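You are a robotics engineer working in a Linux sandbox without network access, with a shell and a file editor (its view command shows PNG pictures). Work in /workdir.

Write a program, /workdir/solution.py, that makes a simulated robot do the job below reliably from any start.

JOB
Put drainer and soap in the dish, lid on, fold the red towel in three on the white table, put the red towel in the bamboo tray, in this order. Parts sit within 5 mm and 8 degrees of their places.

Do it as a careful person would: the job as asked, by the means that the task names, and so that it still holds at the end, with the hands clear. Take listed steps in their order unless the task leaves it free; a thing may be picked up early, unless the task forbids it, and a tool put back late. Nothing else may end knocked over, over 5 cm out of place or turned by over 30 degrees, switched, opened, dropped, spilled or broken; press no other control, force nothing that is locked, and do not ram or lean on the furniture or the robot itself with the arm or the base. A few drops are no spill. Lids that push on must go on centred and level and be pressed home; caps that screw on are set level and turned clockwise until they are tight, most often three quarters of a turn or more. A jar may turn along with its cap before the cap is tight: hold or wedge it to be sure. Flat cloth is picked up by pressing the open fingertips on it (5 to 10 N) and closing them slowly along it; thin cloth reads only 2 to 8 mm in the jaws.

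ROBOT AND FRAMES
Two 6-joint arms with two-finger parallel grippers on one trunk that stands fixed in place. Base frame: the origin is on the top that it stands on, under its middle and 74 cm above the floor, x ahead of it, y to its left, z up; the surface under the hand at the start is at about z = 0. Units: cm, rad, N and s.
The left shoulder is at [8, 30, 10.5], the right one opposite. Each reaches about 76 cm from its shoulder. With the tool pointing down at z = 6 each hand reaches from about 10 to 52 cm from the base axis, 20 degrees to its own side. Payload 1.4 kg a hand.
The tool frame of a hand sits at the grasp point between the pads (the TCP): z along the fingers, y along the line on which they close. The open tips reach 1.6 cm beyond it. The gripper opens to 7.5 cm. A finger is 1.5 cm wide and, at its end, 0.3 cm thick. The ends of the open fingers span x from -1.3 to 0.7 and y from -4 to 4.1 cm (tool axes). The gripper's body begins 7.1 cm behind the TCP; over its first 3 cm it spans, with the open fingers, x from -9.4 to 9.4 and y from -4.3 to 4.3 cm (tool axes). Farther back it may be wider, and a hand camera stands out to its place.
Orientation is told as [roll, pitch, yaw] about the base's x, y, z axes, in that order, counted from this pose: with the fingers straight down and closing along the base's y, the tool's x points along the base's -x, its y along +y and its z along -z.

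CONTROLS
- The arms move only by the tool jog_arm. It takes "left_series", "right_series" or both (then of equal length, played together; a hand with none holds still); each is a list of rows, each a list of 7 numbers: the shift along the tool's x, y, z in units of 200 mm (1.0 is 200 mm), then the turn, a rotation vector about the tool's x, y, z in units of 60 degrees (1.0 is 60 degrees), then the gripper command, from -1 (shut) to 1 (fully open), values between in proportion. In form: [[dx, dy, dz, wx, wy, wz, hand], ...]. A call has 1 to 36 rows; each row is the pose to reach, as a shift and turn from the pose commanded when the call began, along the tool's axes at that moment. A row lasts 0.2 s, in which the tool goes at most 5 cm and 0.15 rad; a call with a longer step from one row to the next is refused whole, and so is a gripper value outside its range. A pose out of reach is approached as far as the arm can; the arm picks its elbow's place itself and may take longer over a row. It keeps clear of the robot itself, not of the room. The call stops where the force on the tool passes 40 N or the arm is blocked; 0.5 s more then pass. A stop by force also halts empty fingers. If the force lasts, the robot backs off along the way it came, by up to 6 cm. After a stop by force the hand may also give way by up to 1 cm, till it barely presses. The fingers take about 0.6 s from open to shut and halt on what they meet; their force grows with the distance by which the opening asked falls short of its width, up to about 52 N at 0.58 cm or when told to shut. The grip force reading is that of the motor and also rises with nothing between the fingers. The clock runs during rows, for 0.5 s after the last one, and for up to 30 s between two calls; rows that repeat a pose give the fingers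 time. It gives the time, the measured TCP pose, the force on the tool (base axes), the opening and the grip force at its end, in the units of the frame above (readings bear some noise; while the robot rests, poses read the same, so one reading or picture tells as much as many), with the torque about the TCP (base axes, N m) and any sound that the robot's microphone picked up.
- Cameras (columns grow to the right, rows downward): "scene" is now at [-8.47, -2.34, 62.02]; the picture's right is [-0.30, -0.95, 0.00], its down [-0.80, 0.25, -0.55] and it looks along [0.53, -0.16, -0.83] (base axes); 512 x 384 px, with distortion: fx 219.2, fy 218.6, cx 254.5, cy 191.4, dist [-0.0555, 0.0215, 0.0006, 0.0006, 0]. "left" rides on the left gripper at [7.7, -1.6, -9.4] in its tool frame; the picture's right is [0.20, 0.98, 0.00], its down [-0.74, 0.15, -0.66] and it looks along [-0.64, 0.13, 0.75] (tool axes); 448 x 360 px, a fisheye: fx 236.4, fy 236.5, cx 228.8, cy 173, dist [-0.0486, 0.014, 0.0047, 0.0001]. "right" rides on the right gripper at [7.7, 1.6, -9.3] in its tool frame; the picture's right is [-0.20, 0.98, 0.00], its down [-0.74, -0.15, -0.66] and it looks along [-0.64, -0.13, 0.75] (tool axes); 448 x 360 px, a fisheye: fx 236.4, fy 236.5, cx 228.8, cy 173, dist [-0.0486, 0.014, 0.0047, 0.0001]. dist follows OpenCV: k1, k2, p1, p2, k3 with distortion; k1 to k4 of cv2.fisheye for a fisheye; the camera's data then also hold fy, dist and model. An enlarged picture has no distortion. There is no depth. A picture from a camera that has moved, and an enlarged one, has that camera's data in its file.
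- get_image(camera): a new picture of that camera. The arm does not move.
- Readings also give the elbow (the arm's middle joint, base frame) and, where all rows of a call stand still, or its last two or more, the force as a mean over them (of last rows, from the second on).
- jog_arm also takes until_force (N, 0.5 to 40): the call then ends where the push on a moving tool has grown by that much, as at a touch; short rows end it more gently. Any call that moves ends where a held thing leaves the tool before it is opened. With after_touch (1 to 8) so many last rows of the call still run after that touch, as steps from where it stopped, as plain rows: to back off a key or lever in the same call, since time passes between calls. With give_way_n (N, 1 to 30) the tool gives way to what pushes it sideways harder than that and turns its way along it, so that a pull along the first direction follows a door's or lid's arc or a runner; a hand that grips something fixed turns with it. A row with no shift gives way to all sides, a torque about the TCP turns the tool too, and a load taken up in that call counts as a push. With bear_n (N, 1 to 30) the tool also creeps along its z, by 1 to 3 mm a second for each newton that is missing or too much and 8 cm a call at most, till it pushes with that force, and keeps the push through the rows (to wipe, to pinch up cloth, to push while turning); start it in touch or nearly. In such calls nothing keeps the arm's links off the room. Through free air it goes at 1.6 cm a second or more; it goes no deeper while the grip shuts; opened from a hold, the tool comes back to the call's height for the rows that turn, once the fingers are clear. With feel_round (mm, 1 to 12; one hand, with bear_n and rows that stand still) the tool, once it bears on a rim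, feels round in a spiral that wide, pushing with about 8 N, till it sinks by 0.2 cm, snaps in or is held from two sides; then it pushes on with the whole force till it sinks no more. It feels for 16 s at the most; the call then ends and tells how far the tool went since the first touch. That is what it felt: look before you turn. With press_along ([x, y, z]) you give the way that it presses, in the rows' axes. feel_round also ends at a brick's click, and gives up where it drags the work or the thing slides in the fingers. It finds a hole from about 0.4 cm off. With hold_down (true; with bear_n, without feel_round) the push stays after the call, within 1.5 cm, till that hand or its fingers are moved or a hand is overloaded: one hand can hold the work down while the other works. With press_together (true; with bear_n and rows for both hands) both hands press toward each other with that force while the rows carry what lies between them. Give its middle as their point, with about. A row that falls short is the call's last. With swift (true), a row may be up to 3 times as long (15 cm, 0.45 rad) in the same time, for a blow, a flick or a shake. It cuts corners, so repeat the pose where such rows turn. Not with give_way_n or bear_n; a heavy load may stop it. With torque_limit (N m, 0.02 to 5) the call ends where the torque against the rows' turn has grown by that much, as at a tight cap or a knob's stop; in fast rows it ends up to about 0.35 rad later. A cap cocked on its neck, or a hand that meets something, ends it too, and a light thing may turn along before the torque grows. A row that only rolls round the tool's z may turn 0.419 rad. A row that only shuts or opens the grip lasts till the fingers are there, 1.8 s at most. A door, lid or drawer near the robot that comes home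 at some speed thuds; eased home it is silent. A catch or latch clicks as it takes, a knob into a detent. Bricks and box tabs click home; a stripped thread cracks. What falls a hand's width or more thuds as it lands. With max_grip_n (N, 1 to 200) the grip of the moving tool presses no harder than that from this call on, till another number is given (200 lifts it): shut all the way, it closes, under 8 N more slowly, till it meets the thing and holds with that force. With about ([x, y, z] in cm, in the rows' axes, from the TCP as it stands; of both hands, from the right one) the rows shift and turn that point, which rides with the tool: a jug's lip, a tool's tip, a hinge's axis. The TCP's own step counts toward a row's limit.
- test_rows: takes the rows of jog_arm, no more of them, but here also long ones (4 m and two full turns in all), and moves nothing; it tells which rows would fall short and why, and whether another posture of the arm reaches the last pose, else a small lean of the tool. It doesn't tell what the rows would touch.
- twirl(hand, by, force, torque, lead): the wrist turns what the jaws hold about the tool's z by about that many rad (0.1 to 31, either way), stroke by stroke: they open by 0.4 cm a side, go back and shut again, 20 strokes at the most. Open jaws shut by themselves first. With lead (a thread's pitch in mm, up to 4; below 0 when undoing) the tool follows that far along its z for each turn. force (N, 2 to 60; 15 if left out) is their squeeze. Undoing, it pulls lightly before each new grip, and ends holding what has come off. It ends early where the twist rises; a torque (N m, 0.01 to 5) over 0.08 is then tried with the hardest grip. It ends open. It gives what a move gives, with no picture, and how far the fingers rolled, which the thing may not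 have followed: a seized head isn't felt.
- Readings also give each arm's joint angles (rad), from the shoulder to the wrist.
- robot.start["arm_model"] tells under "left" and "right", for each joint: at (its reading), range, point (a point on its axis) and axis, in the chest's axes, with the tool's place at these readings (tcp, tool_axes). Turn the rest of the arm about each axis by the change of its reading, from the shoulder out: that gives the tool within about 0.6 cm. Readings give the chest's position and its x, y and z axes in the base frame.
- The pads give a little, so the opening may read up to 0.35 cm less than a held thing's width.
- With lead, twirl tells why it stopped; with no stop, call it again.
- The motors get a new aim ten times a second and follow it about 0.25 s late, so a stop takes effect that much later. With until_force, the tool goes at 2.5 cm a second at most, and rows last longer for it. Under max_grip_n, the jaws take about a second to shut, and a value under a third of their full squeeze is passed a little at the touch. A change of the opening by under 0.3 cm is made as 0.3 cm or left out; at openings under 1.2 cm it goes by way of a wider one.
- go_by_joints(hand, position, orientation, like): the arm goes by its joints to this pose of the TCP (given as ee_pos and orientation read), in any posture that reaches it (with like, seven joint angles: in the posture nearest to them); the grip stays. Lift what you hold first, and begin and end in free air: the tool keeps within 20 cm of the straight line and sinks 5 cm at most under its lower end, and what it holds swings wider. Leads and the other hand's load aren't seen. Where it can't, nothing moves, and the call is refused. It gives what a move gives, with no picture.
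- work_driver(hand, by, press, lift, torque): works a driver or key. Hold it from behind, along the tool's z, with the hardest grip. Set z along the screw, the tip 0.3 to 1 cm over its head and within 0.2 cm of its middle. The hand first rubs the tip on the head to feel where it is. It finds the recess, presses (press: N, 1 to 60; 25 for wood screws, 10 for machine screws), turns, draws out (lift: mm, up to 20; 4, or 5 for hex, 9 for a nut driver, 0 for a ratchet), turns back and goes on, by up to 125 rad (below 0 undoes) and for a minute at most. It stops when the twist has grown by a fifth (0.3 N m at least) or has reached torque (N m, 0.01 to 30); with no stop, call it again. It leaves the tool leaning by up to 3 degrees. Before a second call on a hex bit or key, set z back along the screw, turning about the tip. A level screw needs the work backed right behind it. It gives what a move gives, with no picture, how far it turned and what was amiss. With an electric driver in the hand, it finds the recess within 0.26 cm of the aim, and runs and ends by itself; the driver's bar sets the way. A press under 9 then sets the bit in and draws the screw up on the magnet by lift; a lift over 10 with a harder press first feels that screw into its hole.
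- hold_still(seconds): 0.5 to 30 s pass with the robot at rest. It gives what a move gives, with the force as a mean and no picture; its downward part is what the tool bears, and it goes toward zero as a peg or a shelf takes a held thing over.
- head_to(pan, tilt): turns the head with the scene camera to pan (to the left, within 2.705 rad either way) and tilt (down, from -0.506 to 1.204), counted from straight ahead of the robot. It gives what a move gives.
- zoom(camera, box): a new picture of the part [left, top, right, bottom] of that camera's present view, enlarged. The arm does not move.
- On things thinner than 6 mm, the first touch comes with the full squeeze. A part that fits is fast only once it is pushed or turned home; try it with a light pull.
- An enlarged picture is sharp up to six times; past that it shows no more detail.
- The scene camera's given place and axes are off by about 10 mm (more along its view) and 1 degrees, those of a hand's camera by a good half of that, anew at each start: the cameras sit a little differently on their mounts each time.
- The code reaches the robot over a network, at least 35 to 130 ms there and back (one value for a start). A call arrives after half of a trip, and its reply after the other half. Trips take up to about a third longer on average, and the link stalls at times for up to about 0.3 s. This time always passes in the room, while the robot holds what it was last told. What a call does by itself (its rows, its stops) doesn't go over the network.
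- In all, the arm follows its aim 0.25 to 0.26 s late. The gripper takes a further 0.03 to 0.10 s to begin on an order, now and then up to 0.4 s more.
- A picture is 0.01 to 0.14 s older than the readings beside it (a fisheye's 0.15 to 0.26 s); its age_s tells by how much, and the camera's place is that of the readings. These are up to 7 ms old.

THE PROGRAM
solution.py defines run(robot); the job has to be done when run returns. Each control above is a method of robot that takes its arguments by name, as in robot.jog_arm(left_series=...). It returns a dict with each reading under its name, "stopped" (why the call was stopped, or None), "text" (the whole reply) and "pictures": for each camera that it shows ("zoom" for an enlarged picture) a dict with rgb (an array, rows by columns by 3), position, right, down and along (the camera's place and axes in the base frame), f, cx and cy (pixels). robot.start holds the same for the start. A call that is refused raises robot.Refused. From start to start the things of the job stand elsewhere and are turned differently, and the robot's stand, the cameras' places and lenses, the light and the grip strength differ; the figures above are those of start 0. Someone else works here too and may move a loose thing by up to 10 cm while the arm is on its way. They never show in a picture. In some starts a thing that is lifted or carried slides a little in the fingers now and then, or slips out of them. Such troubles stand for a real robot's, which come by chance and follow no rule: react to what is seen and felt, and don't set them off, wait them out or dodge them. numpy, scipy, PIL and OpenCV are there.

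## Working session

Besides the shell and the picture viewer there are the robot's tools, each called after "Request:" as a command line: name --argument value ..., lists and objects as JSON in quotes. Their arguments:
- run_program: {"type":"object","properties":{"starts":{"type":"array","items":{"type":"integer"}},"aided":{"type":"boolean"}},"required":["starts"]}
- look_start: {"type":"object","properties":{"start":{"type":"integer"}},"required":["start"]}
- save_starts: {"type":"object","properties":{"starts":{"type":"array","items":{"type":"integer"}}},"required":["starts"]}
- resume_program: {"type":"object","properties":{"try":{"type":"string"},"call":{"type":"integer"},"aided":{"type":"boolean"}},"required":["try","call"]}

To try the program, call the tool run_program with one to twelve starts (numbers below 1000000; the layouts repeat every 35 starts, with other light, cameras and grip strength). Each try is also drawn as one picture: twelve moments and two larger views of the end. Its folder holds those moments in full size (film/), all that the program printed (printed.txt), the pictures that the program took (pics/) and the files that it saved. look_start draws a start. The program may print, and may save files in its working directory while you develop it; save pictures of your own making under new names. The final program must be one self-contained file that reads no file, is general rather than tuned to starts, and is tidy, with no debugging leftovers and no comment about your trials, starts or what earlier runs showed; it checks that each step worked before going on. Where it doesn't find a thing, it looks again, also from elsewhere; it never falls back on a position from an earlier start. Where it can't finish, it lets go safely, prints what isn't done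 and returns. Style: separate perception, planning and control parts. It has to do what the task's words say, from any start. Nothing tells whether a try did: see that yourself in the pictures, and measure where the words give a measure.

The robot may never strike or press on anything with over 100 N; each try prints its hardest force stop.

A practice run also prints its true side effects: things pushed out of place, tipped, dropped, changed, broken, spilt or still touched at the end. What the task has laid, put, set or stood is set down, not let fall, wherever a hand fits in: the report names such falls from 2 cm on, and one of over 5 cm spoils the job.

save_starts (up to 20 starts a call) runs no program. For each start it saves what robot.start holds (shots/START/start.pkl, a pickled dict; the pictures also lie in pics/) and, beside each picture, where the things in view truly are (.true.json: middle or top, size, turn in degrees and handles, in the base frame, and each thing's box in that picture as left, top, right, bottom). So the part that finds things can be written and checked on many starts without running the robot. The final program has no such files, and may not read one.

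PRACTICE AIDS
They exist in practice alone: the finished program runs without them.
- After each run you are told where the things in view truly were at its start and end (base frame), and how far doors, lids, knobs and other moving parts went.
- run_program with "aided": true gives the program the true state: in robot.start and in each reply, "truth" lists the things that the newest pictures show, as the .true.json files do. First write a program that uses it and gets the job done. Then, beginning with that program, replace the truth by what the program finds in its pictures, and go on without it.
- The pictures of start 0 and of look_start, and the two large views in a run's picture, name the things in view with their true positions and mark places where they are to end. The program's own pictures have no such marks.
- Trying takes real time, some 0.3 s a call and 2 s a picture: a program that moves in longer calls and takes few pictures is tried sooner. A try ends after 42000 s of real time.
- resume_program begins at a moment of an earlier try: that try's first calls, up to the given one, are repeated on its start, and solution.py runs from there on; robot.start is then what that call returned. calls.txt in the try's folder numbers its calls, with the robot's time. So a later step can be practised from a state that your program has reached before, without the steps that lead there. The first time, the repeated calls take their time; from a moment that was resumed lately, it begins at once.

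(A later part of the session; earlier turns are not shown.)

```bash
cd /workdir && cat dev/src/54_plan_towel.py; cat dev/exp/e21.py
```

```text
# ======================================================================================================================
# Planning: handling the towel
# ======================================================================================================================
# The hands work abreast along the heading of a site. A stroke is a list of legs, each played without a stop, and a leg
# is a list of marks (ahead, height) for the fingertips.

@dataclass(frozen=True)
class Nip:
    """A way of pinching an edge of the cloth, `inset` from its corner, which may stand up by as much as `rise`.

    The outer finger leans down and lands `beyond` the edge; the hand moves inward by `slide`, presses and shuts. The
    jaws then read at least `thickness`.
    """
    opening: float = 4.8
    beyond: float = 1.0
    lean: float = 0.09
    inset: float = 0.0
    rise: float = 0.0
    slide: float = 0.0
    press: float = 10.0
    thickness: float = 0.15

    @property
    def depth(self):
        return self.opening / 2 * np.cos(self.lean) - self.beyond

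    @property
    def height(self):
        return self.opening / 2 * np.sin(self.lean)


AT_CORNER = Nip(beyond=1.1, inset=2.0, rise=4.0)
AT_EDGE = Nip(inset=1.6)
AT_STACK = Nip(opening=7.0, beyond=1.3, lean=0.27, rise=1.4, slide=4.0, press=8.0, thickness=0.6)
SPREAD_HALF, FOLD_HALF = WIDTH / 2 - AT_CORNER.inset + 1.1, WIDTH / 2 - AT_EDGE.inset - 0.2
CARRY_HALF = -11.5
LAID, LIFTED, CLOTH_HOVER = 2.3, 4.0, 6.5

SPREAD = [[(-6, 38)], [(3, 47.5)], [(-2, 42.5), (-13, 36.5), (-26, 23), (-23, 5)]]
TOUCH_DOWN = [[(-2, 46.5)], [(1.5, 43), (9.5, 38.5), (15, 36)]]
FIRST_LAYER = [[(14.3, 30.4)]]
ZIGZAG = [[(10.3, 28.7), (-3.7, 14.7)], [(2.0, 13.9), (6.3, 12.0), (9.5, 8.8), (11.8, 3.1)]]
FOLD = TOUCH_DOWN + FIRST_LAYER + ZIGZAG
LAY_IN = [[(-7, 20)], [(-7, 13), (-2.5, 9), (2, 5.6), (3.5, 4)]]
TUG = [[(-8, 38)], [(4, 51)], [(-1, 45), (-26, 15), (-27, 5)]]
SPREAD_ENDS = [SPREAD[1][0], *SPREAD[2][-2:]]

FLIPS, TILTS = np.array([-np.pi / 2, np.pi / 2]), np.arange(-0.7, 0.71, 0.1)
SITES = every(range(10, 62, 2), range(-30, 42, 2), np.radians(range(-70, 71, 10)))
RANKS = [0, 3, 10, 30, 60]  # which of the sites, sorted by cost, are worked out in full
SWINGS = every(np.arange(-2.04, 2.1, 0.12), np.arange(-0.9, 0.91, 0.15), np.arange(-0.8, 0.81, 0.2))
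SWUNG = turn_about(2, SWINGS[:, 2]) @ turn_about(0, SWINGS[:, 1]) @ turn_about(1, SWINGS[:, 0])
FEW_SWINGS = np.all(np.abs(wrap(SWINGS, np.array([0.36, 0.3, 0.4]))) < 0.01, 1) & (np.abs(SWINGS[:, 1:]).max(1) < 0.7)
# The cost of swinging the tool about the held edge, about the line of travel and about the vertical.
LOOSE, HANGING = np.array([0.01, 0.1, 0.1]), np.array([0.01, 0.6, 0.3])
LANDING, REACHING = np.array([3.0, 5.0, 5.0]), np.array([0.6, 5.0, 5.0])


@dataclass
class Pinch:
    """Where a hand takes the cloth, and the tool's orientation: as it is there, and as it is to be in a site's axes."""
    corner: Corner
    spot: np.ndarray
    outward: float
    rot: np.ndarray
    grip: np.ndarray
    nip: Nip
    cost: float

    def shifted(self, by):
        return replace(self, corner=replace(self.corner, tip=self.corner.tip + by), spot=self.spot + by)


@dataclass
class Hold:
    """Cloth in the hands: each tool's orientation in a site's axes, and how far to the site's left the left hand is.

    The rest tells how freely the tools may swing on the way and at its end, and how far they may twist the held edge.
    """
    grips: dict
    half: float
    hanging: np.ndarray
    landing: np.ndarray
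    most_twist: float = np.inf

    def turned_round(self):
        """The same hold, told for a site that heads the other way."""
        grips = {hand: turn_about(2, np.pi) @ grip for hand, grip in self.grips.items()}
        return replace(self, grips=grips, half=-self.half)


def rigid_things(scene, without=(), kind=Obstacles):
    return kind(replace(scene, cloth=np.zeros((0, 3))), without)


def pinch_costs(hand, spots, outward, nip, obstacles):
    """For places and the headings of the outer finger: the tool's possible orientations, and how awkward each is."""
    flips, tilts = every(FLIPS, TILTS).T
    rots = (turn_about(2, outward) @ turn_about(1, nip.lean))[..., None, :, :] @ tool_axes(flips, tilts)
    tcps = tcp_for(at_height(spots, nip.height)[..., None, :], rots)
    gaps = obstacles.clearance(hand, (tcps, rots), nip.opening)
    if nip.slide:
        slid = tcps + at_height(-nip.slide * direction(outward), 0.0)[..., None, :]
        gaps = np.minimum(gaps, obstacles.clearance(hand, (slid, rots), nip.opening, room=0.03))
    allowed = (gaps > 0.8) & (pose_room(hand, tcps + 2.5 * UP, rots) > 0.03)
    cost = 0.5 * np.abs(tilts) + 2 * tilts ** 2 + 0.25 * hinge(4 - gaps) + 0.6 * hinge(2.5 - gaps)
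    cost += 3 * hinge(0.25 - pose_room(hand, tcps, rots))
    for farther in (1.0, 2.2):
        cost += 0.3 * falls_short(hand, (tcps, rots), farther, 2.0)
    return rots, np.where(allowed, cost, np.inf)


def strain(hand, sites, marks, half, grips, stiffness):
    """For each site, how far the tool has to swing from its grip to get to these marks."""
    rots = turn_about(2, sites[:, 2])[:, None] @ SWUNG[FEW_SWINGS] @ grips[..., None, :, :]
    total = 0.0
    for ahead, height in marks:
        tips = at_height(at_site(sites, ahead, SIDE[hand] * half), height)
        room = pose_room(hand, tcp_for(tips[:, None], rots), rots)
        total += (SWINGS[FEW_SWINGS] ** 2 @ stiffness + 2 * hinge(0.25 - room) + 20 * (room < 0.08)).min(1)
        total += sum(0.15 * hinge(19 - distance(tips, arm_base(either))) for either in HANDS)
    return total


def steer(hand, start, tips, yaws, hold, obstacles, others):
    """Poses along a path of the fingertips that keep the arm in reach and clear, and that turn smoothly; or None."""
    layers, last, total = [], inverse(hand, *start)[None], np.zeros(1)
    last_turn = Rotation.from_matrix(start[1]).as_quat()[None]
    stiffness, allowed = [hold.hanging] * (len(tips) - 1) + [hold.landing], np.hypot(*SWINGS[:, 1:].T) < hold.most_twist
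    for tip, yaw, weights, other in zip(tips, yaws, stiffness, others):
        options, cost = turn_about(2, yaw) @ SWUNG[allowed] @ hold.grips[hand], SWINGS[allowed] ** 2 @ weights
        joints = inverse(hand, tcp_for(tip, options), options)
        keep = np.flatnonzero(joint_room(joints) > 0.08)
        keep = keep[np.argsort(cost[keep])[:500]]
        centres, radii = spheres = arm_spheres(hand, joints[keep])
        gaps = [own_gap(spheres) - 1.5, sphere_gap(spheres, other) - 2.5, (centres[:, 9:-6, 2] - radii[9:-6]).min(-1),
                obstacles.gap(centres[:, 9:-6], radii[9:-6])]
        cost[keep] += 0.04 * hinge(3 - gaps[-1])
        keep = keep[np.min(gaps, 0) > 1.0]
        if not len(keep):
            return None
        turn = Rotation.from_matrix(options[keep]).as_quat()
        through = total + (2 * np.arccos(np.clip(np.abs(turn @ last_turn.T), 0, 1))) ** 2
        through[np.abs(joints[keep, None] - last).max(-1) > 1.3] = np.inf
        total, last, last_turn = through.min(1) + cost[keep], joints[keep], turn
        layers.append((options[keep], through.argmin(1)))
    pick, chosen = total.argmin(), []
    for options, came_from in reversed(layers):
        chosen.append(options[pick])
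        pick = came_from[pick]
    return [(tcp_for(tip, rot), rot) for tip, rot in zip(tips, reversed(chosen))] if np.isfinite(total.min()) else None


def plan_stroke(hold, poses, yaw, site, stroke, obstacles):
    """For each leg of a stroke, the paths of the hands, which start at these poses and with this heading; or None."""
    tips = np.array([tip_of(poses[hand]) for hand in hold.grips])
    last = np.array([*tips.mean(0)[:2], yaw, np.sign(hold.half) * distance(tips[0], tips[-1]) / 2, tips[:, 2].max()])
    legs = []
    for marks in stroke:
        stations = [last] + [np.array([*at_site(site, ahead, 0), site[2], hold.half, z]) for ahead, z in marks]
        change = stations[1] - last
        if change[4] > 12:
            stations.insert(1, last + change * [0.3, 0.3, 0.4, 0.4, max(0.42, 13 / change[4])])
        steps = np.linalg.norm(np.diff(stations, axis=0) * [1, 1, 14, 1, 1], axis=1)
        legs.append(resample(stations, (steps / 4).astype(int) + 1))
        last = stations[-1]
    stations, paths = np.concatenate(legs), {}
    for hand in hold.grips:
        other = other_hand(hand)
        if other in paths:
            others = [arm_spheres(other, inverse(other, *pose)) for pose in paths[other]]
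        else:
            joints = OUT_OF_THE_WAY if other in hold.grips else inverse(other, *poses[other])
            others = [arm_spheres(other, joints)] * len(stations)
        tips = at_height(at_site(stations, 0, SIDE[hand] * stations[:, 3]), stations[:, 4])
        paths[hand] = steer(hand, poses[hand], tips, stations[:, 2], hold, obstacles, others)
        if paths[hand] is None:
            return None
    ends = np.cumsum([0] + [len(leg) for leg in legs])
    return [{hand: path[first:last] for hand, path in paths.items()} for first, last in zip(ends, ends[1:])]


def floor_room(scene, sites, near, far, only=None):
    """For each site, the free table round a towel that lies from `near` to `far`; or only its gap to one thing."""
    ahead, across = every(np.linspace(near, far, 4), np.linspace(-WIDTH / 2, WIDTH / 2, 6)).T
    points = at_site(sites[:, None], ahead, across)
    obstacles = rigid_things(scene, [shape for shape in scene.poses if only and shape is not only])
    room = obstacles.gap(at_height(points, -20.0), np.zeros(len(ahead)))
    return room if only else np.minimum(room, np.minimum(body_gap(points), table_margin(scene.table, points)).min(-1))


def reach_guess(sites, marks):
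    """A quick measure of how far sites are out of both arms' easy reach."""
    reaches = np.array([distance(at_site(sites, ahead, SIDE[hand] * FOLD_HALF), arm_base(hand))
                        for hand in HANDS for ahead in marks])
    return 0.1 * hinge(reaches - 48).max(0) + hinge(reaches - 60).max(0) + 0.3 * hinge(19 - reaches).max(0)


def spread_sites(scene):
    """Sites for spreading the towel with its far edge there, the best first."""
    cost = reach_guess(SITES, (0, -24)) + 0.3 * SITES[:, 2] ** 2 + (distance(SITES, (48, 0)) / 30) ** 2
    sites, cost = SITES[cost < 4], cost[cost < 4]
    room = floor_room(scene, sites, -12, 3)
    cost += 0.2 * hinge(3 - room) + 0.6 * hinge(1 - room) + 0.1 * hinge(-floor_room(scene, sites, -30, -12))
    room = floor_room(scene, sites, -32, -12, DISH)
    cost += 0.3 * hinge(1.5 - room) + hinge(-1 - room) + 0.15 * hinge(1 - floor_room(scene, sites, 3, 8, DISH))
    sites, cost = sites[np.argsort(cost)[:250]], np.sort(cost)[:250]
    for hand in HANDS:
        for ahead in (-3, 0, 3):
            spots = at_site(sites, ahead - AT_EDGE.depth, SIDE[hand] * FOLD_HALF)
            cost += np.minimum(pinch_costs(hand, spots, sites[:, 2], AT_EDGE, rigid_things(scene))[1].min(-1), 5) / 3
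        cost += strain(hand, sites, SPREAD_ENDS, SPREAD_HALF, tool_axes(0.0), LOOSE)
    note('spread site', sites[cost.argmin()], cost.min())
    return sites[np.argsort(cost)]


def fold_sites(scene, grips, near):
    """Sites for folding the towel with its lowest edge there, the best first."""
    cost = reach_guess(SITES, (13, -3)) + 0.3 * SITES[:, 2] ** 2 + (distance(SITES, near) / 30) ** 2
    cost += 5 * hinge(np.abs(wrap(SITES[:, 2] - heading(SITES[:, :2] + (8, 0)))) - 1.0)
    sites, cost = SITES[cost < 4], cost[cost < 4]
    room = floor_room(scene, sites, -2, 18)
    cost += 0.25 * hinge(3 - room) + hinge(1 - room) + 0.2 * hinge(-floor_room(scene, sites, -6, -2))
    sites, cost = sites[np.argsort(cost)[:1800:3]], np.sort(cost)[:1800:3]
    cost += np.minimum(cost_after_fold(scene, sites, 1.5), 12) / 2
    sites, cost = sites[np.argsort(cost)[:250]], np.sort(cost)[:250]
    for hand, grip in grips.items():
        cost += strain(hand, sites, [TOUCH_DOWN[0][0], (17, 35), (-5, 13)], FOLD_HALF, grip, HANGING)
        cost += strain(hand, sites, [(10, 2.6), (14, 2.6)], FOLD_HALF, grip, LANDING) / 2
    note('fold site', sites[cost.argmin()], cost.min())
    return sites[np.argsort(cost)]


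def hover_pose(hand, pinch, height):
    joints = reaching(hand, (tcp_for(at_height(pinch.spot, height), pinch.rot), pinch.rot), 0.5)
    if joints is None:
        raise Failed(f"the {hand} hand cannot reach the towel")
    return forward(hand, joints)


def looking_pose(hand, pinch):
    """The pose, with the opening, from which the hand takes its last look."""
    return (*hover_pose(hand, pinch, 3.0 + pinch.nip.rise / 2), pinch.nip.opening)


def holding_pose(hand, pinch, height):
    """The pose at this height over the place where the fingers shut."""
    return hover_pose(hand, pinch.shifted(-pinch.nip.slide * direction(pinch.outward)), height)


def slid_under(hand, pinch, touching):
    """The pose in which the outer finger, which touches the table, has slid inward."""
    goal = holding_pose(hand, pinch, 0.0)
    now, then = (fingertips(pose, pinch.nip.opening)[:, 2].min() for pose in (touching, goal))
    return raised(goal, now - then)


def withdrawal(hand, pose, yaw, onward, obstacles):
    """A hand's way out of the cloth.

    It goes onward while the fingers open, the lower one keeping its height, then back and up, as steeply as it takes to
    keep clear of things.
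    """
    def way_back(rise):
        return [within_reach(hand, (position + step + by * unit(rise * UP - rot[:, 2]), rot)) for by in (2.4, 4.8, 7)]

    def room(way):
        return np.minimum(obstacles.clearance(hand, map(np.array, zip(*way)), 0.0, room=0.0), 2.0).sum()

    position, rot = pose
    step = onward * rot[:, 1] * np.sign(rot[:2, 1] @ direction(yaw))
    step[2] = hinge(-step[2])
    opening = [within_reach(hand, (position + share * step, rot)) for share in (0.1, 0.45, 0.8, 1, 1, 1)]
    return opening + max(map(way_back, (0.3, 0.8, 2.0, 20.0)), key=room)


def ranked_pinches(hand, corner, side, nip, obstacles, askew=np.zeros(1), later=lambda grips: 0.0):
    """Ways to take an edge at its left (side 1) or right (-1) end, seen from within, or between (0); the best first.

    The fingers may be turned toward the corner by the angles `askew`; `later` tells the cost of going on with a grip.
    """
    outward = corner.inward + np.pi - side * np.pi / 4
    spot = at_site(np.append(corner.tip, outward), -nip.depth, -side * nip.inset)
    rots, costs = pinch_costs(hand, spot, outward + side * askew, nip, obstacles)
    grips = turn_about(2, np.pi * (side == -SIDE[hand])) @ turn_about(1, -nip.lean) @ turn_about(2, -outward) @ rots
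    rots, grips, costs = rots.reshape(-1, 3, 3), grips.reshape(-1, 3, 3), (costs + 1.5 * askew[:, None] ** 2).ravel()
    costs += later(grips)
    return [Pinch(corner, spot, outward, rots[k], grips[k], nip, costs[k])
            for k in np.argsort(costs)[:70] if np.isfinite(costs[k])]


def best_pair(lefts, rights):
    """The best pinches of both hands with which the arms keep clear of each other, or None."""
    if not lefts or not rights:
        return None
    left, right = (arm_spheres(hand, [inverse(hand, *hover_pose(hand, pinch, 2.0)) for pinch in pinches], OPEN)
                   for hand, pinches in zip(HANDS, (lefts, rights)))
    gaps = sphere_gap((left[0][:, None], left[1]), right)
    costs = np.add.outer(*([pinch.cost for pinch in pinches] for pinches in (lefts, rights))) + 0.8 * hinge(4.5 - gaps)
    first, second = np.unravel_index(np.where(gaps > 2.5, costs, np.inf).argmin(), gaps.shape)
    return dict(left=lefts[first], right=rights[second]) if gaps.max() > 2.5 else None


@dataclass
class Move:
    """The hands, abreast of heading `yaw`, take the towel by these pinches and lay it down at a site by a stroke."""
    pinches: dict
    yaw: float
    hold: Hold
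    site: np.ndarray
    stroke: list


def first_workable(scene, pinches, yaw, hold, sites, stroke):
    """Yields the move to the first of these sites that the arms can get to, if there is one."""
    poses = {hand: holding_pose(hand, pinches[hand], LIFTED) if hand in pinches else forward(hand, PARKED)
             for hand in HANDS}
    for site in sites:
        if plan_stroke(hold, poses, yaw, site, stroke, rigid_things(scene)):
            yield Move(pinches, yaw, hold, site, stroke)
            return


def grips_of(pinches):
    return {hand: pinch.grip for hand, pinch in pinches.items()}


def corner_pinches(hand, corner, side, site, obstacles):
    """Ways to take a corner from which the hand can go on to spread the towel at this site."""
    def later(grips):
        return strain(hand, site[None], SPREAD_ENDS, SPREAD_HALF, grips, LOOSE)

    return ranked_pinches(hand, corner, side, AT_CORNER, obstacles, np.radians([-15, 0, 15, 30, 45]), later)


def abreast(pinches):
    return site_between(*(pinches[hand].spot for hand in HANDS))[2]


def plan_spreads(edges, scene, slack=np.inf):
    """Yields moves that lift the towel by both ends of one of these edges and lay it down with its other end flat.

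    Each hand draws the edge out by `slack` at the most.
    """
    def awkwardness(pair):
        return sum(pinch.cost for pinch in pair.values()) + 2 * abs(abreast(pair) - sites[0, 2] - 0.2)

    sites, obstacles = spread_sites(scene)[RANKS], rigid_things(scene, kind=OpenTrayObstacles)
    for first, second in edges[:3]:
        pairs = [best_pair(*(corner_pinches(hand, *end, sites[0], obstacles) for hand, end in zip(HANDS, ends)))
                 for ends in itertools.permutations([(first, -1), (second, 1)])]
        for pinches in sorted(filter(None, pairs), key=awkwardness):
            half = min(distance(*(pinch.spot for pinch in pinches.values())) / 2 + slack, SPREAD_HALF)
            hold = Hold(grips_of(pinches), half, LOOSE, LOOSE)
            yield from first_workable(scene, pinches, abreast(pinches), hold, sites, SPREAD)


def plan_tugs(corners, scene):
    """Yields moves that lift the towel by one of these corners and draw it out, so that it comes to lie anew."""
    sites, obstacles = spread_sites(scene)[RANKS[::2]], rigid_things(scene, kind=OpenTrayObstacles)
    options = [(hand, pinch) for corner in corners for hand in HANDS for side in (-1, 1)
               for pinch in corner_pinches(hand, corner, side, sites[0], obstacles)[:1]]
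    for hand, pinch in sorted(options, key=lambda option: option[1].cost - 3 * option[1].corner.quality)[:4]:
        hold = Hold({hand: pinch.grip}, 0.0, LOOSE, LOOSE)
        yield from first_workable(scene, {hand: pinch}, sites[0, 2], hold, sites, TUG)


def plan_folds(towel, scene):
    """Yields moves that lift the towel by a short edge that lies open and lay it down in three layers."""
    for right, left in towel.open_edges():
        edge = site_between(left.tip, right.tip)
        corners = replace(left, inward=edge[2] - 0.75 * np.pi), replace(right, inward=edge[2] + 0.75 * np.pi)
        options = [ranked_pinches(hand, corner, SIDE[hand], AT_EDGE, rigid_things(scene))
                   for hand, corner in zip(HANDS, corners)]
        pinches = abs(edge[2]) < 1.5 and best_pair(*options)
        if pinches:
            hold = Hold(grips_of(pinches), FOLD_HALF, HANGING, LANDING)
            sites = fold_sites(scene, hold.grips, at_site(edge, -22, 0))[RANKS]
            yield from first_workable(scene, pinches, edge[2], hold, sites, FOLD)
VARIANT = 'base'
@guarded
def run(robot):
    A = Arms(robot); A.opening = {h: 0.0 for h in HANDS}; E = Eyes(A)
    tips = {h: tip_of(A.pose(h)) for h in HANDS}; yaw = site_between(tips['left'], tips['right'])[2] + np.pi; out = at_height(direction(yaw), 0.0); R = turn_about(2, -yaw)
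    whole = E.look('scene'); lines = []
    def shots(tag, pics=True):
        P = np.array([t * [1, 1, 0] + a * out + [0, 0, z] for t in tips.values() for a in (-15, 10) for z in (0, 8)])
        _save(tag + '_a', _u8(E.enlarge('scene', whole, P)))
        if pics: keep_hands(E, HANDS, tag)
        C = np.array(SPY.truth('towel')['own_corners'])
        if not hasattr(shots, 'k'): shots.k = {h: np.linalg.norm(C - tips[h], axis=1).argmin() for h in HANDS}
        print(tag, *[_fmt(np.round(R @ (C[shots.k[h]] - tips[h] * [1, 1, 0]), 1)) + ' %.1f' % distance(C[shots.k[h]], C[3 - shots.k[h]]) for h in HANDS])
    def move(by, opening=None, **kw): A.go({h: (*within_reach(h, (A.aim[h][0] + by[0] * out + by[1] * UP, A.aim[h][1])), A.opening[h] if opening is None else opening) for h in HANDS}, **kw)
    class Free:
        def clearance(s, hand, poses, *a, **k): return np.ones(3)
    def release(ahead=0.5, opening=6.0):
        ways = {h: withdrawal(h, A.aim[h], yaw, ahead * opening, Free()) for h in HANDS}
        A.follow({h: [(*p, opening) for p in w[:6]] for h, w in ways.items()}); shots('open')
        A.follow({h: [(*p, opening) for p in w[6:]] for h, w in ways.items()}); shots('away')
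    shots('held')
    exec(STEPS)
```

```bash
cd /workdir && cmp solution.py dev/final_052.py && echo same; ls runs | tail -22; sed -n 186,216p runs/052_start610/calls.txt | cut -c1-200; ls runs/052_start610/pics | tail -30
```

```text
same
051_start1098
051_start1110
051_start1116
051_start1134
052_start604
052_start605
052_start606
052_start607
052_start608
052_start609
052_start610
052_start611
052_start612
052_start613
052_start614
052_start615
053_start610
054_start1098
055_start606
056_start610
057_start606
058_start613
186 233.4 s jog_arm
187 234.2 s jog_arm
188 235.2 s jog_arm
189 236.3 s jog_arm
190 240.6 s jog_arm
191 240.6 s get_image
192 240.7 s zoom
193 240.9 s zoom
194 241.1 s get_image
195 241.2 s zoom
196 246.1 s jog_arm
197 249.7 s jog_arm
198 250.8 s jog_arm
199 250.9 s get_image
200 251.0 s get_image
201 253.4 s jog_arm
202 255.8 s jog_arm
203 256.6 s jog_arm
204 257.4 s jog_arm
205 258.2 s jog_arm
206 260.0 s jog_arm
207 261.4 s jog_arm
208 262.2 s jog_arm
209 262.2 s get_image
210 262.3 s zoom
211 267.9 s jog_arm
212 271.1 s jog_arm
213 273.4 s jog_arm
214 276.4 s jog_arm
215 279.4 s jog_arm
216 279.5 s get_image
244_zoom.json
244_zoom.png
245_scene.json
245_scene.png
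246_zoom.json
246_zoom.png
247_scene.json
247_scene.png
248_zoom.json
248_zoom.png
250_left.json
250_left.png
264_scene.json
264_scene.png
265_zoom.json
265_zoom.png
266_scene.json
266_scene.png
267_zoom.json
267_zoom.png
268_zoom.json
268_zoom.png
269_scene.json
269_scene.png
270_zoom.json
270_zoom.png
271_scene.json
271_scene.png
272_zoom.json
272_zoom.png
```

```bash
cd /workdir && cat dev/spy.py; cat dev/exp/e20.py; cat dev/exp/light.py; cat dev/t108.py; cat dev/tile.py
```

```text
import os, pickle, time
class Spy:
    """dev only: logs every call."""
    def __init__(s, robot):
        s._r = robot; s.start = robot.start; s.Refused = robot.Refused; s.log = []; s.last = robot.start; s.t0 = time.time(); s.t = robot.start['time']
        s.out = open('out.txt', 'w'); s.truths = {t['name']: t for t in robot.start.get('truth', [])}
        global SPY; SPY = s
    def __getattr__(s, name):
        f = getattr(s._r, name)
        def g(**kw):
            r = f(**kw); s.last = r; s.t = r.get('time', s.t)
            for t in r.get('truth', []): s.truths[t['name']] = t
            s.log.append((len(s.log) + 1, name, kw, {**r, 'pictures': {c: {**p, 'rgb': cv2.imencode('.jpg', p['rgb'], [cv2.IMWRITE_JPEG_QUALITY, 93, cv2.IMWRITE_JPEG_SAMPLING_FACTOR, cv2.IMWRITE_JPEG_SAMPLING_FACTOR_444])[1]} for c, p in r.get('pictures', {}).items()}}))
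            odd = [l for l in r['text'].split('\n') if 'out of reach' in l]
            if r.get('stopped') or odd: note('!', name, (r.get('stopped') or '')[:110], odd or '')
            return r
        return g
    def save(s): pickle.dump((s.start, s.log), open('log.pkl', 'wb'))
    def truth(s, key): return next((t for n, t in s.truths.items() if key in n), None)
SPY = None
def _fmt(a):
    if isinstance(a, np.ndarray): return str(np.round(a, 2).tolist()).replace(' ', '')
    if isinstance(a, (float, np.floating)): return '%.2f' % a
    if isinstance(a, dict): return '{' + ','.join(f'{k}:{_fmt(v)}' for k, v in a.items()) + '}'
    if isinstance(a, (list, tuple)): return '[' + ','.join(_fmt(v) for v in a) + ']'
    return str(a)
def note(*a):
    if SPY is None: print(*map(_fmt, a)); return
    print(len(SPY.log), '%.0fs/%.0f' % (SPY.t, time.time() - SPY.t0), *map(_fmt, a), file=SPY.out, flush=True)
def start_number(): return int(os.getcwd().split('start')[-1].split('_')[0])
def guarded(f):
    def run(robot):
        import traceback
        robot = Spy(robot)
        try: f(robot)
        except Exception as e: note('CRASH' if not isinstance(e, Failed) else 'FAILED', traceback.format_exc()[-700:])
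        finally: robot.save()
    return run
def keep_fit(view, shape, pose, hidden):
    im = np.ascontiguousarray((np.clip(view.rgb, 0, 1) * 255).astype(np.uint8)[..., ::-1]); hid = view.hidden | hidden
    im[hid] = im[hid] * 0.7 + np.array([60, 0, 0]); im = cv2.resize(im, None, fx=1.5, fy=1.5, interpolation=cv2.INTER_CUBIC)
    for p in view.project(placed(outline(view, shape, pose), pose)) * 1.5 + 0.25:
        if np.all(np.abs(p) < 3000): cv2.circle(im, tuple((p * 16).astype(int).tolist()), 16, (0, 0, 255), -1, cv2.LINE_AA, 4)
    cv2.imwrite(f'{len(SPY.log):03d}_{shape.name}.jpg', im, [cv2.IMWRITE_JPEG_QUALITY, 80])
def true_thing(shape):
    key = {'soap': 'soap bar'}.get(shape.name, shape.name)
    return next((t for n, t in SPY.truths.items() if key in n and 'inside' not in n and 'goal' not in n), None)
def truth_error(shape):
    t, d = true_thing(shape), true_thing(DISH)
    if t is None or d is None: return None
    e = (np.array(t['centre']) - d['centre']) @ turn_about(2, np.radians(d['yaw']))
    return [*e[:2], t['centre'][2] - shape.height / 2, wrap(t['yaw'] - d['yaw'], 180), t['tilt']]
def _u8(view): return np.ascontiguousarray((np.clip(view.rgb, 0, 1) * 255).astype(np.uint8)[..., ::-1])
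def _save(tag, im): cv2.imwrite(f'{len(SPY.log):03d}_{tag}.jpg', im, [cv2.IMWRITE_JPEG_QUALITY, 85])
def towel_truth(tag):
    t = SPY.truth('towel')
    if t: note('T', tag, np.round(t['own_corners'], 1), t['lies_open'], t['top_z'])
def keep_towel(view, towel):
    im = _u8(view)
    for c in towel.corners:
        p = view.project(at_height(c.tip - 1.5 * direction(c.inward), 0.3)).astype(int); cv2.putText(im, '%d' % (c.quality * 100), (int(p[0]) - 8, int(p[1]) + 4), 0, 0.5, (255, 0, 0), 1)
    for e in towel.likely_edges(towel.corners)[:1]: cv2.polylines(im, [view.project(at_height([c.tip for c in e], 0.3)).astype(np.int32)], False, (0, 255, 255), 1, cv2.LINE_AA)
    _save('towel', im); note('towel', towel.box(), towel.area, len(towel.open_edges()), towel.is_stack()); towel_truth('look')
def keep_hands(eyes, hands, tag):
    for h in hands: _save(f'{tag}_{h}', _u8(eyes.look(h)))
def keep_scene(eyes, site, tag):
    if not hasattr(keep_scene, 'whole'): keep_scene.whole = eyes.look('scene')
    P = [at_height(at_site(site, a, b), 0) for a in (-15, 15) for b in (-18, 18)] + [eyes.arms.pose(h)[0] for h in HANDS if eyes.arms.opening[h] < 1]
    _save(tag, _u8(eyes.enlarge('scene', keep_scene.whole, np.array(P)))); towel_truth(tag)
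def keep_under(view, tips, pinches):
    im = _u8(view); im[view.hidden | np.zeros(im.shape[:2], bool)] //= 2
    for h, p in pinches.items():
        P = at_site(np.append(tips[h][:2], p.outward), np.array([0.5, 0.5, 2.5, 2.5]), np.array([-2, 2, 2, -2]))
        cv2.polylines(im, [view.project(at_height(P, 0.5)).astype(np.int32)], True, (255, 0, 0), 1, cv2.LINE_AA)
    _save('under', im); towel_truth('under')
def keep_hands(*a): pass
def keep_scene(*a): pass
def keep_fit(*a): pass
VAR = dict(D=AT_STACK, S=replace(AT_STACK, lean=0.12, press=3.0))
@guarded
def run(robot):
    """overhanging folds; the first stack pinch is made on top of the cloth by one hand, so that it misses the lowest layer"""
    n = start_number()
    if n % 3:
        ZIGZAG[0][1] = (-5.2, 13.9); ZIGZAG[1][:] = [(0.0, 13.1), (4.0, 11.3), (7.0, 8.3), (9.0, 3.1)]
    real = Folding.press; count = [0]
    def press(self, pinches):
        if next(iter(pinches.values())).nip is AT_STACK:
            towel_truth('before'); count[0] += 1
            if count[0] == 1 and n % 3:
                h = HANDS[n % 2]; o = other_hand(h); real(self, {o: pinches[o]}); note('SPOIL', h)
                p = pinches[h]
                self.arms.settle({h: hover_pose(h, p, p.nip.height + 0.9)}, shift=1.0); self.arms.settle({h: holding_pose(h, p, p.nip.height + 0.9)}, shift=0.8)
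                self.arms.go({h: pressing(h, holding_pose(h, p, p.nip.height + 0.5), 3.0)})
                return
        real(self, pinches)
    Folding.press = press
    note('END', Job(robot).run())

def keep_hands(*a): pass
def keep_scene(*a): pass
def keep_fit(*a): pass
class suppress:
    def __init__(s, k): s.k = k
    def __enter__(s): pass
    def __exit__(s, t, e, tb):
        if t and issubclass(t, s.k): note('failed', e); return True
run = guarded(run)
import glob,re,json,sys,numpy as np
np.set_printoptions(precision=1,suppress=True,linewidth=150)
for f in sorted(glob.glob('/workdir/runs/0[3-9]*/out.txt')):
    if f.split('/')[-2]<sys.argv[1]: continue
    L=open(f).read().split('\n'); idx=[k for k,l in enumerate(L) if ' lifted ' in l]
    st=[k for k,l in enumerate(L) if ' stow ' in l]
    if not idx or not st or st[-1]>idx[-1]: continue
    C=lambda l:np.array(json.loads(re.search(r'\[\[.*\]\]',l)[0]))
    b=[l for l in L[:st[-1]] if ' T look' in l]; a=[l for l in L[idx[-1]:] if ' T look' in l]; u=[l for l in L[idx[-1]:] if ' T under' in l]
    if not a or not b: continue
    b,a=C(b[-1]),C(a[0]); low=(2,3) if b[2:,0].mean()<b[:2,0].mean() else (0,1); low=sorted(low,key=lambda k:-b[k,1])
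    d=lambda c:np.array([np.linalg.norm((c[k]-c[3-k])[:2]) for k in low])
    print(f.split('/')[-2],d(b),d(a)-d(b),L[idx[-1]].split()[-1],C(u[-1])[low,2] if u else '')
import sys,cv2,numpy as np
def tile(ims,cols,w=None):
    if w: ims=[cv2.resize(i,(w,int(i.shape[0]*w/i.shape[1])),interpolation=cv2.INTER_AREA if w<i.shape[1] else cv2.INTER_CUBIC) for i in ims]
    H=max(i.shape[0] for i in ims); W=max(i.shape[1] for i in ims)
    rows=(len(ims)+cols-1)//cols
    out=np.zeros((rows*H,cols*W,3),np.uint8)
    for k,i in enumerate(ims):
        out[k//cols*H:k//cols*H+i.shape[0],k%cols*W:k%cols*W+i.shape[1]]=i
    return out
if __name__=='__main__':
    cols=int(sys.argv[1]); w=int(sys.argv[2])
    ims=[]
    for f in sys.argv[3:]:
        i=cv2.imread(f); cv2.putText(i,f.split('/')[-1][:-4],(3,14),0,0.5,(0,0,0),3); cv2.putText(i,f.split('/')[-1][:-4],(3,14),0,0.5,(0,255,255),1); ims.append(i)
    cv2.imwrite('/workdir/dev/t.png',tile(ims,cols,w or None))
```

```bash
cd /workdir && cat dev/src/30_control.py dev/src/70_run.py; cat dev/exp/e19.py
```

```text
# ======================================================================================================================
# Control
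# ======================================================================================================================

class Arms:
    """Moves the arms along paths of poses and keeps track of the pose and opening that each one was last told."""

    ROWS, ROW_SHIFT, ROW_TURN = 36, 4.9, 0.147
    SWING = np.array([0.7, 1, 1, 1, 1, 0.7])

    def __init__(self, robot):
        self.robot = robot
        self.reading = robot.start
        self.aim = {hand: self.pose(hand) for hand in HANDS}
        self.opening = {hand: OPEN if self.width(hand) > 1 else 0.0 for hand in HANDS}
        self.unsure = set()  # the hands whose command is known only from their readings

    def pose(self, hand):
        turned = Rotation.from_euler("xyz", self.reading[f"{hand}_orientation"]).as_matrix()
        return np.array(self.reading[f"{hand}_ee_pos"], float), turned @ DOWN

    def joints(self, hand):
        return np.delete(self.reading[f"{hand}_joint angles"], 2)

    def width(self, hand):
        return self.reading[f"{hand}_width"]

    def squeezes(self, hand):
        """Whether the fingers press on something thicker than cloth."""
        return self.width(hand) > 1.0 and self.reading[f"{hand}_gripper_force"] > 1.5

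    def call(self, control, **arguments):
        try:
            reply = getattr(self.robot, control)(**arguments)
        except self.robot.Refused as reason:
            raise Failed(f"the robot refused {control}: {reason}") from reason
        if "left_ee_pos" in reply:
            self.reading = reply
        return reply

    def steps(self, paths, shift, turn):
        """Cuts paths of equal length into rows that both hands can play together."""
        rows = {hand: [] for hand in paths}
        last = {hand: (*self.aim[hand], self.opening[hand]) for hand in paths}
        for points in zip(*paths.values()):
            goals = {hand: (np.asarray(p[0], float), p[1], p[2] if len(p) > 2 else last[hand][2])
                     for hand, p in zip(paths, points)}
            count = max(max(np.linalg.norm(goal[0] - last[hand][0]) / shift,
                            np.linalg.norm(rotation_vector(last[hand][1].T @ goal[1])) / turn, 1)
                        for hand, goal in goals.items())
            count = int(np.ceil(count))
            for hand, goal in goals.items():
                rows[hand] += [(*blend(last[hand], goal, (k + 1) / count), goal[2]) for k in range(count)]
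            last = goals
        return rows

    def eased(self, hand, rows):
        """The rows with a start and a stop that take one swing of the hanging towel, and so don't set it swinging."""
        rows = [(*self.aim[hand], rows[0][2])] + rows
        progress = np.cumsum(np.convolve(np.ones(len(rows) - 1), self.SWING / self.SWING.sum()))
        index = np.minimum(progress.astype(int), len(rows) - 2)
        return [(*blend(rows[k], rows[k + 1], share), rows[k + 1][2]) for k, share in zip(index, progress - index)]

    def follow(self, paths, shift=ROW_SHIFT, turn=ROW_TURN, ease=False, **options):
        """Plays paths of (position, rotation[, opening]); tells whether the hands got to their ends."""
        rows = self.steps(paths, shift, turn)
        if ease:
            rows = {hand: self.eased(hand, series) for hand, series in rows.items()}
        for _ in range(8):
            done = self.jog({hand: series[:self.ROWS] for hand, series in rows.items()}, **options)
            rows = self.steps({hand: series[done:] for hand, series in rows.items()}, self.ROW_SHIFT, self.ROW_TURN)
            if not done or not any(rows.values()):
                return done > 0
        return False

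    def jog(self, rows, **options):
        """Plays one call, which ends where a row falls short. Gives the number of rows played; 0 after a mishap."""
        before = {hand: self.joints(hand) for hand in rows}
        series = {f"{hand}_series": [self.encode(hand, *row) for row in rows[hand]] for hand in rows}
        reply = self.call("jog_arm", **series, **options)
        short = re.search(r"out of reach.*?row (\d+)", reply["text"])
        done = int(short[1]) if short else max(map(len, rows.values()))
        for hand, path in rows.items():
            self.aim[hand], self.opening[hand] = path[done - 1][:2], path[0 if reply["stopped"] else done - 1][2]
            if reply["stopped"] or f"{hand} hand out of reach" in reply["text"]:
                self.resync(hand, [before[hand], self.joints(hand)])
        miss = max(np.linalg.norm(self.aim[hand][0] - path[done - 1][0]) for hand, path in rows.items())
        return 0 if reply["stopped"] or miss > 2.5 else done

    def encode(self, hand, position, rot, opening):
        start, axes = self.aim[hand]
        row = [*(axes.T @ (position - start) / 20), *(rotation_vector(axes.T @ rot) / (np.pi / 3)),
               np.clip(2 * opening / OPEN - 1, -1, 1)]
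        return [float(value) for value in row]

    def resync(self, hand, way):
        """Works out the command from the readings: having come this way, each joint trails it by its friction."""
        lead = np.zeros(6)
        for step in np.diff(way, axis=0):
            lead = np.clip(lead + step, -DEAD_BAND, DEAD_BAND)
        self.aim[hand] = forward(hand, self.joints(hand) + lead)
        self.unsure.add(hand)

    def check_aim(self, hand):
        """A hand that rests in free air is where it was told to be."""
        if np.linalg.norm(self.aim[hand][0] - self.pose(hand)[0]) > 2.5:
            note('LAG', hand, self.aim[hand][0] - self.pose(hand)[0])
            self.resync(hand, [self.joints(hand)])

    def go(self, goals, **options):
        return self.follow({hand: [goal] for hand, goal in goals.items()}, **options)

    def set_jaws(self, hands, opening, **options):
        return self.go({hand: (*self.aim[hand], opening) for hand in hands}, **options)

    def overshoot(self, hand, pose):
        """The command that brings the readings to this pose in spite of the joints' friction."""
        joints = reaching(hand, pose, 0.16)
        if joints is None:
            raise Failed(f"the {hand} hand cannot reach its aim")
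        return (*forward(hand, joints + DEAD_BAND * np.clip((joints - self.joints(hand)) / 0.004, -1, 1)), *pose[2:])

    def leading(self, hand, path):
        """The commands that keep the readings on a path of poses in spite of the joints' friction."""
        commands, last = [], self.joints(hand)
        lead = np.nan_to_num(inverse(hand, *self.aim[hand]) - last)
        for joints in (inverse(hand, *pose) for pose in path):
            lead, last = np.clip(lead + DEAD_BAND * (joints - last) / 0.004, -DEAD_BAND, DEAD_BAND), joints
            commands.append(forward(hand, joints + lead))
        return commands

    def track(self, paths, **options):
        """Like `follow`, with the readings, rather than the command, on the paths."""
        return self.follow({hand: self.leading(hand, path) for hand, path in paths.items()}, **options)

    def settle(self, goals, shift=2.0, **options):
        """A short, straight move that ends with the readings, rather than the command, at the goals."""
        return self.go({hand: self.overshoot(hand, goal) for hand, goal in goals.items()}, shift=shift, **options)

    def approach(self, hand, goal, trim, shift=1.0):
        """One of a series of short moves in free air. `trim` makes up for earlier misses; gives the next trim."""
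        self.settle({hand: (goal[0] + trim, *goal[1:])}, shift)
        return np.clip(trim + 0.45 * (goal[0] - self.pose(hand)[0]), -0.5, 0.5)

    def insist(self, hand, goal):
        """Makes up for the joints' give under a steady load, by commanding them on by what they lag."""
        for _ in range(3):
            lag = np.clip(np.nan_to_num(inverse(hand, *goal) - self.joints(hand)), -0.09, 0.09)
            joints = within_limits(inverse(hand, *self.aim[hand]) + lag, 0.02)
            if np.all(np.abs(lag) < DEAD_BAND + 0.008) or joint_room(joints) < 0:
                return
            if not self.go({hand: forward(hand, joints)}, shift=1.0, turn=0.04):
                return

    def coax(self, hand, goal, way):
        """Eases fingers that stick on the table on to their goal, which lies this way."""
        for _ in range(4):
            if (tip_of(goal) - tip_of(self.pose(hand)))[:2] @ way < 0.7:
                return
            note('coax', hand, (tip_of(goal) - tip_of(self.pose(hand)))[:2] @ way, self.reading[hand + '_wrist_force'])
            position, rot = self.aim[hand]
            self.go({hand: within_reach(hand, (position + at_height(0.4 * way, 0.15), rot))})


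# ======================================================================================================================
# The job as a whole
# ======================================================================================================================

class Job:
    """Takes the steps in their order and tells what is left undone."""

    def __init__(self, robot):
        self.place = Workplace(robot)
        self.undone = []

    def attempt(self, step, what):
        try:
            step()
        except Failed as reason:
            self.undone.append(f"{what}: {reason}")
            return False
        return True

    def run(self):
        if not self.attempt(self.place.begin, "the whole job"):
            return self.undone
        if self.attempt(self.assemble_dish, "the soap dish, and so the towel"):
            lid = self.place.scene.poses[LID]
            self.attempt(self.put_towel_away, "the towel")
            self.attempt(partial(self.check_lid, lid), "the soap dish")
        self.attempt(self.place.park, "drawing the hands back")
        return self.undone

    def assemble_dish(self):
        self.place.survey(THINGS)
        Assembly(self.place).run()
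        note('PARTS', [truth_error(s) for s in Assembly.ORDER])

    def put_towel_away(self):
        sliding = Sliding(self.place)
        folding = Folding(self.place, sliding)
        for _ in range(2):
            try:
                folding.run()
            finally:
                self.attempt(sliding.put_back, "putting the tray back")
            if folding.stowed(folding.look()):
                return
        raise Failed("it does not stay folded in the tray")

    def check_lid(self, seated):
        """If the lid is not where it was put on, sees whether the dish went with it, and else puts it on again."""
        scene, assembly = self.place.scene, Assembly(self.place)
        self.place.survey((LID,))
        if distance(scene.poses[LID][0], seated[0]) > 2.0:
            self.place.survey((LID, DISH))
            scene.poses.update({shape: scene.seat(shape) for shape in (DRAINER, SOAP)})
            if not assembly.still_seated(LID):
                assembly.run(seated=2)


def run(robot):
    undone = Job(robot).run()
    note('END', undone)
    print("Not done: " + "; ".join(undone) + "." if undone else "The job is done.")
def keep_hands(*a): pass
def keep_scene(*a): pass
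def keep_fit(*a): pass
VAR = dict(A=AT_STACK, B=replace(AT_STACK, slide=4.0), C=replace(AT_STACK, press=10.0), D=replace(AT_STACK, slide=4.0, lean=0.3, press=8.0))
@guarded
def run(robot):
    global AT_STACK
    n = start_number()
    ZIGZAG[0][1] = (-5.2, 13.9); ZIGZAG[1][:] = [(0.0, 13.1), (4.0, 11.3), (7.0, 8.3), (9.0, 3.1)]
    J = Job(robot); J.place.begin(); J.assemble_dish(); F = Folding(J.place, Sliding(J.place)); A = F.arms
    for k in range(5):
        try:
            towel = F.look()
            if F.folded is not None: break
            F.advance(towel, 0)
        except Failed as e: note('failed', e); F.let_go()
    if not towel.is_stack(1.3): return note('NO STACK')
    middle, along, _, width = towel.box(); across = F.folded + wrap(along + np.pi / 2 - F.folded, np.pi); stack = np.array([*middle, across])
    spots = {h: Corner(at_site(stack, width / 2 - 0.25, SIDE[h] * CARRY_HALF), across + np.pi, juts=False) for h in HANDS}
    for k, name in enumerate(['ABCDABCD', 'BDACBDAC', 'CADBCADB', 'DCBADCBA'][n % 4]):
        AT_STACK = VAR[name]
        pinches = best_pair(*(ranked_pinches(h, spots[h], 0, AT_STACK, rigid_things(F.scene)) for h in HANDS))
        if not pinches: note('no pinch'); continue
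        try:
            for h, p in pinches.items():
                if k == 0 or np.linalg.norm(rotation_vector(A.aim[h][1].T @ p.rot)) > 0.8: F.place.travel(h, inverse(h, *hover_pose(h, p, CLOTH_HOVER)), OPEN)
            A.settle({h: (*hover_pose(h, p, 3.0), p.nip.opening) for h, p in pinches.items()}); F.doubted = True
            pinches = {h: F.aimed(h, p) for h, p in pinches.items()}; spots = {h: p.corner for h, p in pinches.items()}
            note('VAR', name, [[*p.corner.tip, p.outward, np.arccos(-p.rot[2, 2])] for p in pinches.values()]); towel_truth('before')
            F.press(pinches); note('pressed', [tip_of(A.pose(h)) for h in HANDS]); A.set_jaws(HANDS, 0.0); note('shut', [tip_of(A.pose(h)) for h in HANDS])
            slid = {h: replace(p, spot=p.spot - 2.5 * direction(p.outward)) for h, p in pinches.items()}
            A.follow({h: [hover_pose(h, p, z) for z in (2.0, 5.0)] for h, p in slid.items()}, shift=2.5)
            for h in HANDS: A.check_aim(h); F.eyes.look(h)
            note('UP', [A.width(h) for h in HANDS]); towel_truth('up')
            A.go({h: hover_pose(h, p, 2.3) for h, p in slid.items()}); A.set_jaws(HANDS, 7.0)
            A.go({h: hover_pose(h, p, 5.0) for h, p in slid.items()})
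        except Failed as e: note('failed', e); A.set_jaws(HANDS, 7.0); A.go({h: within_reach(h, raised(A.pose(h), 3)) for h in HANDS})
    F.look()
```

```bash
cd /workdir && P=runs/052_start610/pics; python3 dev/tile.py 2 640 $P/195_zoom.png $P/210_zoom.png $P/199_left.png $P/200_right.png; ls $P | sed -n '/^19/p;/^2[01]/p' | grep png | tr '\n' ' '
```

```text
195_scene.png 196_zoom.png 197_zoom.png 198_scene.png 199_zoom.png 201_left.png 215_scene.png 216_zoom.png 217_zoom.png 218_scene.png 219_zoom.png [ WARN:0@0.015] global loadsave.cpp:275 findDecoder imread_('runs/052_start610/pics/195_zoom.png'): can't open/read file: check file path/integrity
[ WARN:0@0.015] global loadsave.cpp:275 findDecoder imread_('runs/052_start610/pics/210_zoom.png'): can't open/read file: check file path/integrity
[ WARN:0@0.015] global loadsave.cpp:275 findDecoder imread_('runs/052_start610/pics/199_left.png'): can't open/read file: check file path/integrity
[ WARN:0@0.015] global loadsave.cpp:275 findDecoder imread_('runs/052_start610/pics/200_right.png'): can't open/read file: check file path/integrity
Traceback (most recent call last):
  File "/workdir/dev/tile.py", line 15, in <module>
    cv2.imwrite('/workdir/dev/t.png',tile(ims,cols,w or None))
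                                     ~~~~^^^^^^^^^^^^^^^^^^^^
  File "/workdir/dev/tile.py", line 3, in tile
    if w: ims=[cv2.resize(i,(w,int(i.shape[0]*w/i.shape[1])),interpolation=cv2.INTER_AREA if w<i.shape[1] else cv2.INTER_CUBIC) for i in ims]
                                   ^^^^^^^
AttributeError: 'NoneType' object has no attribute 'shape'
```

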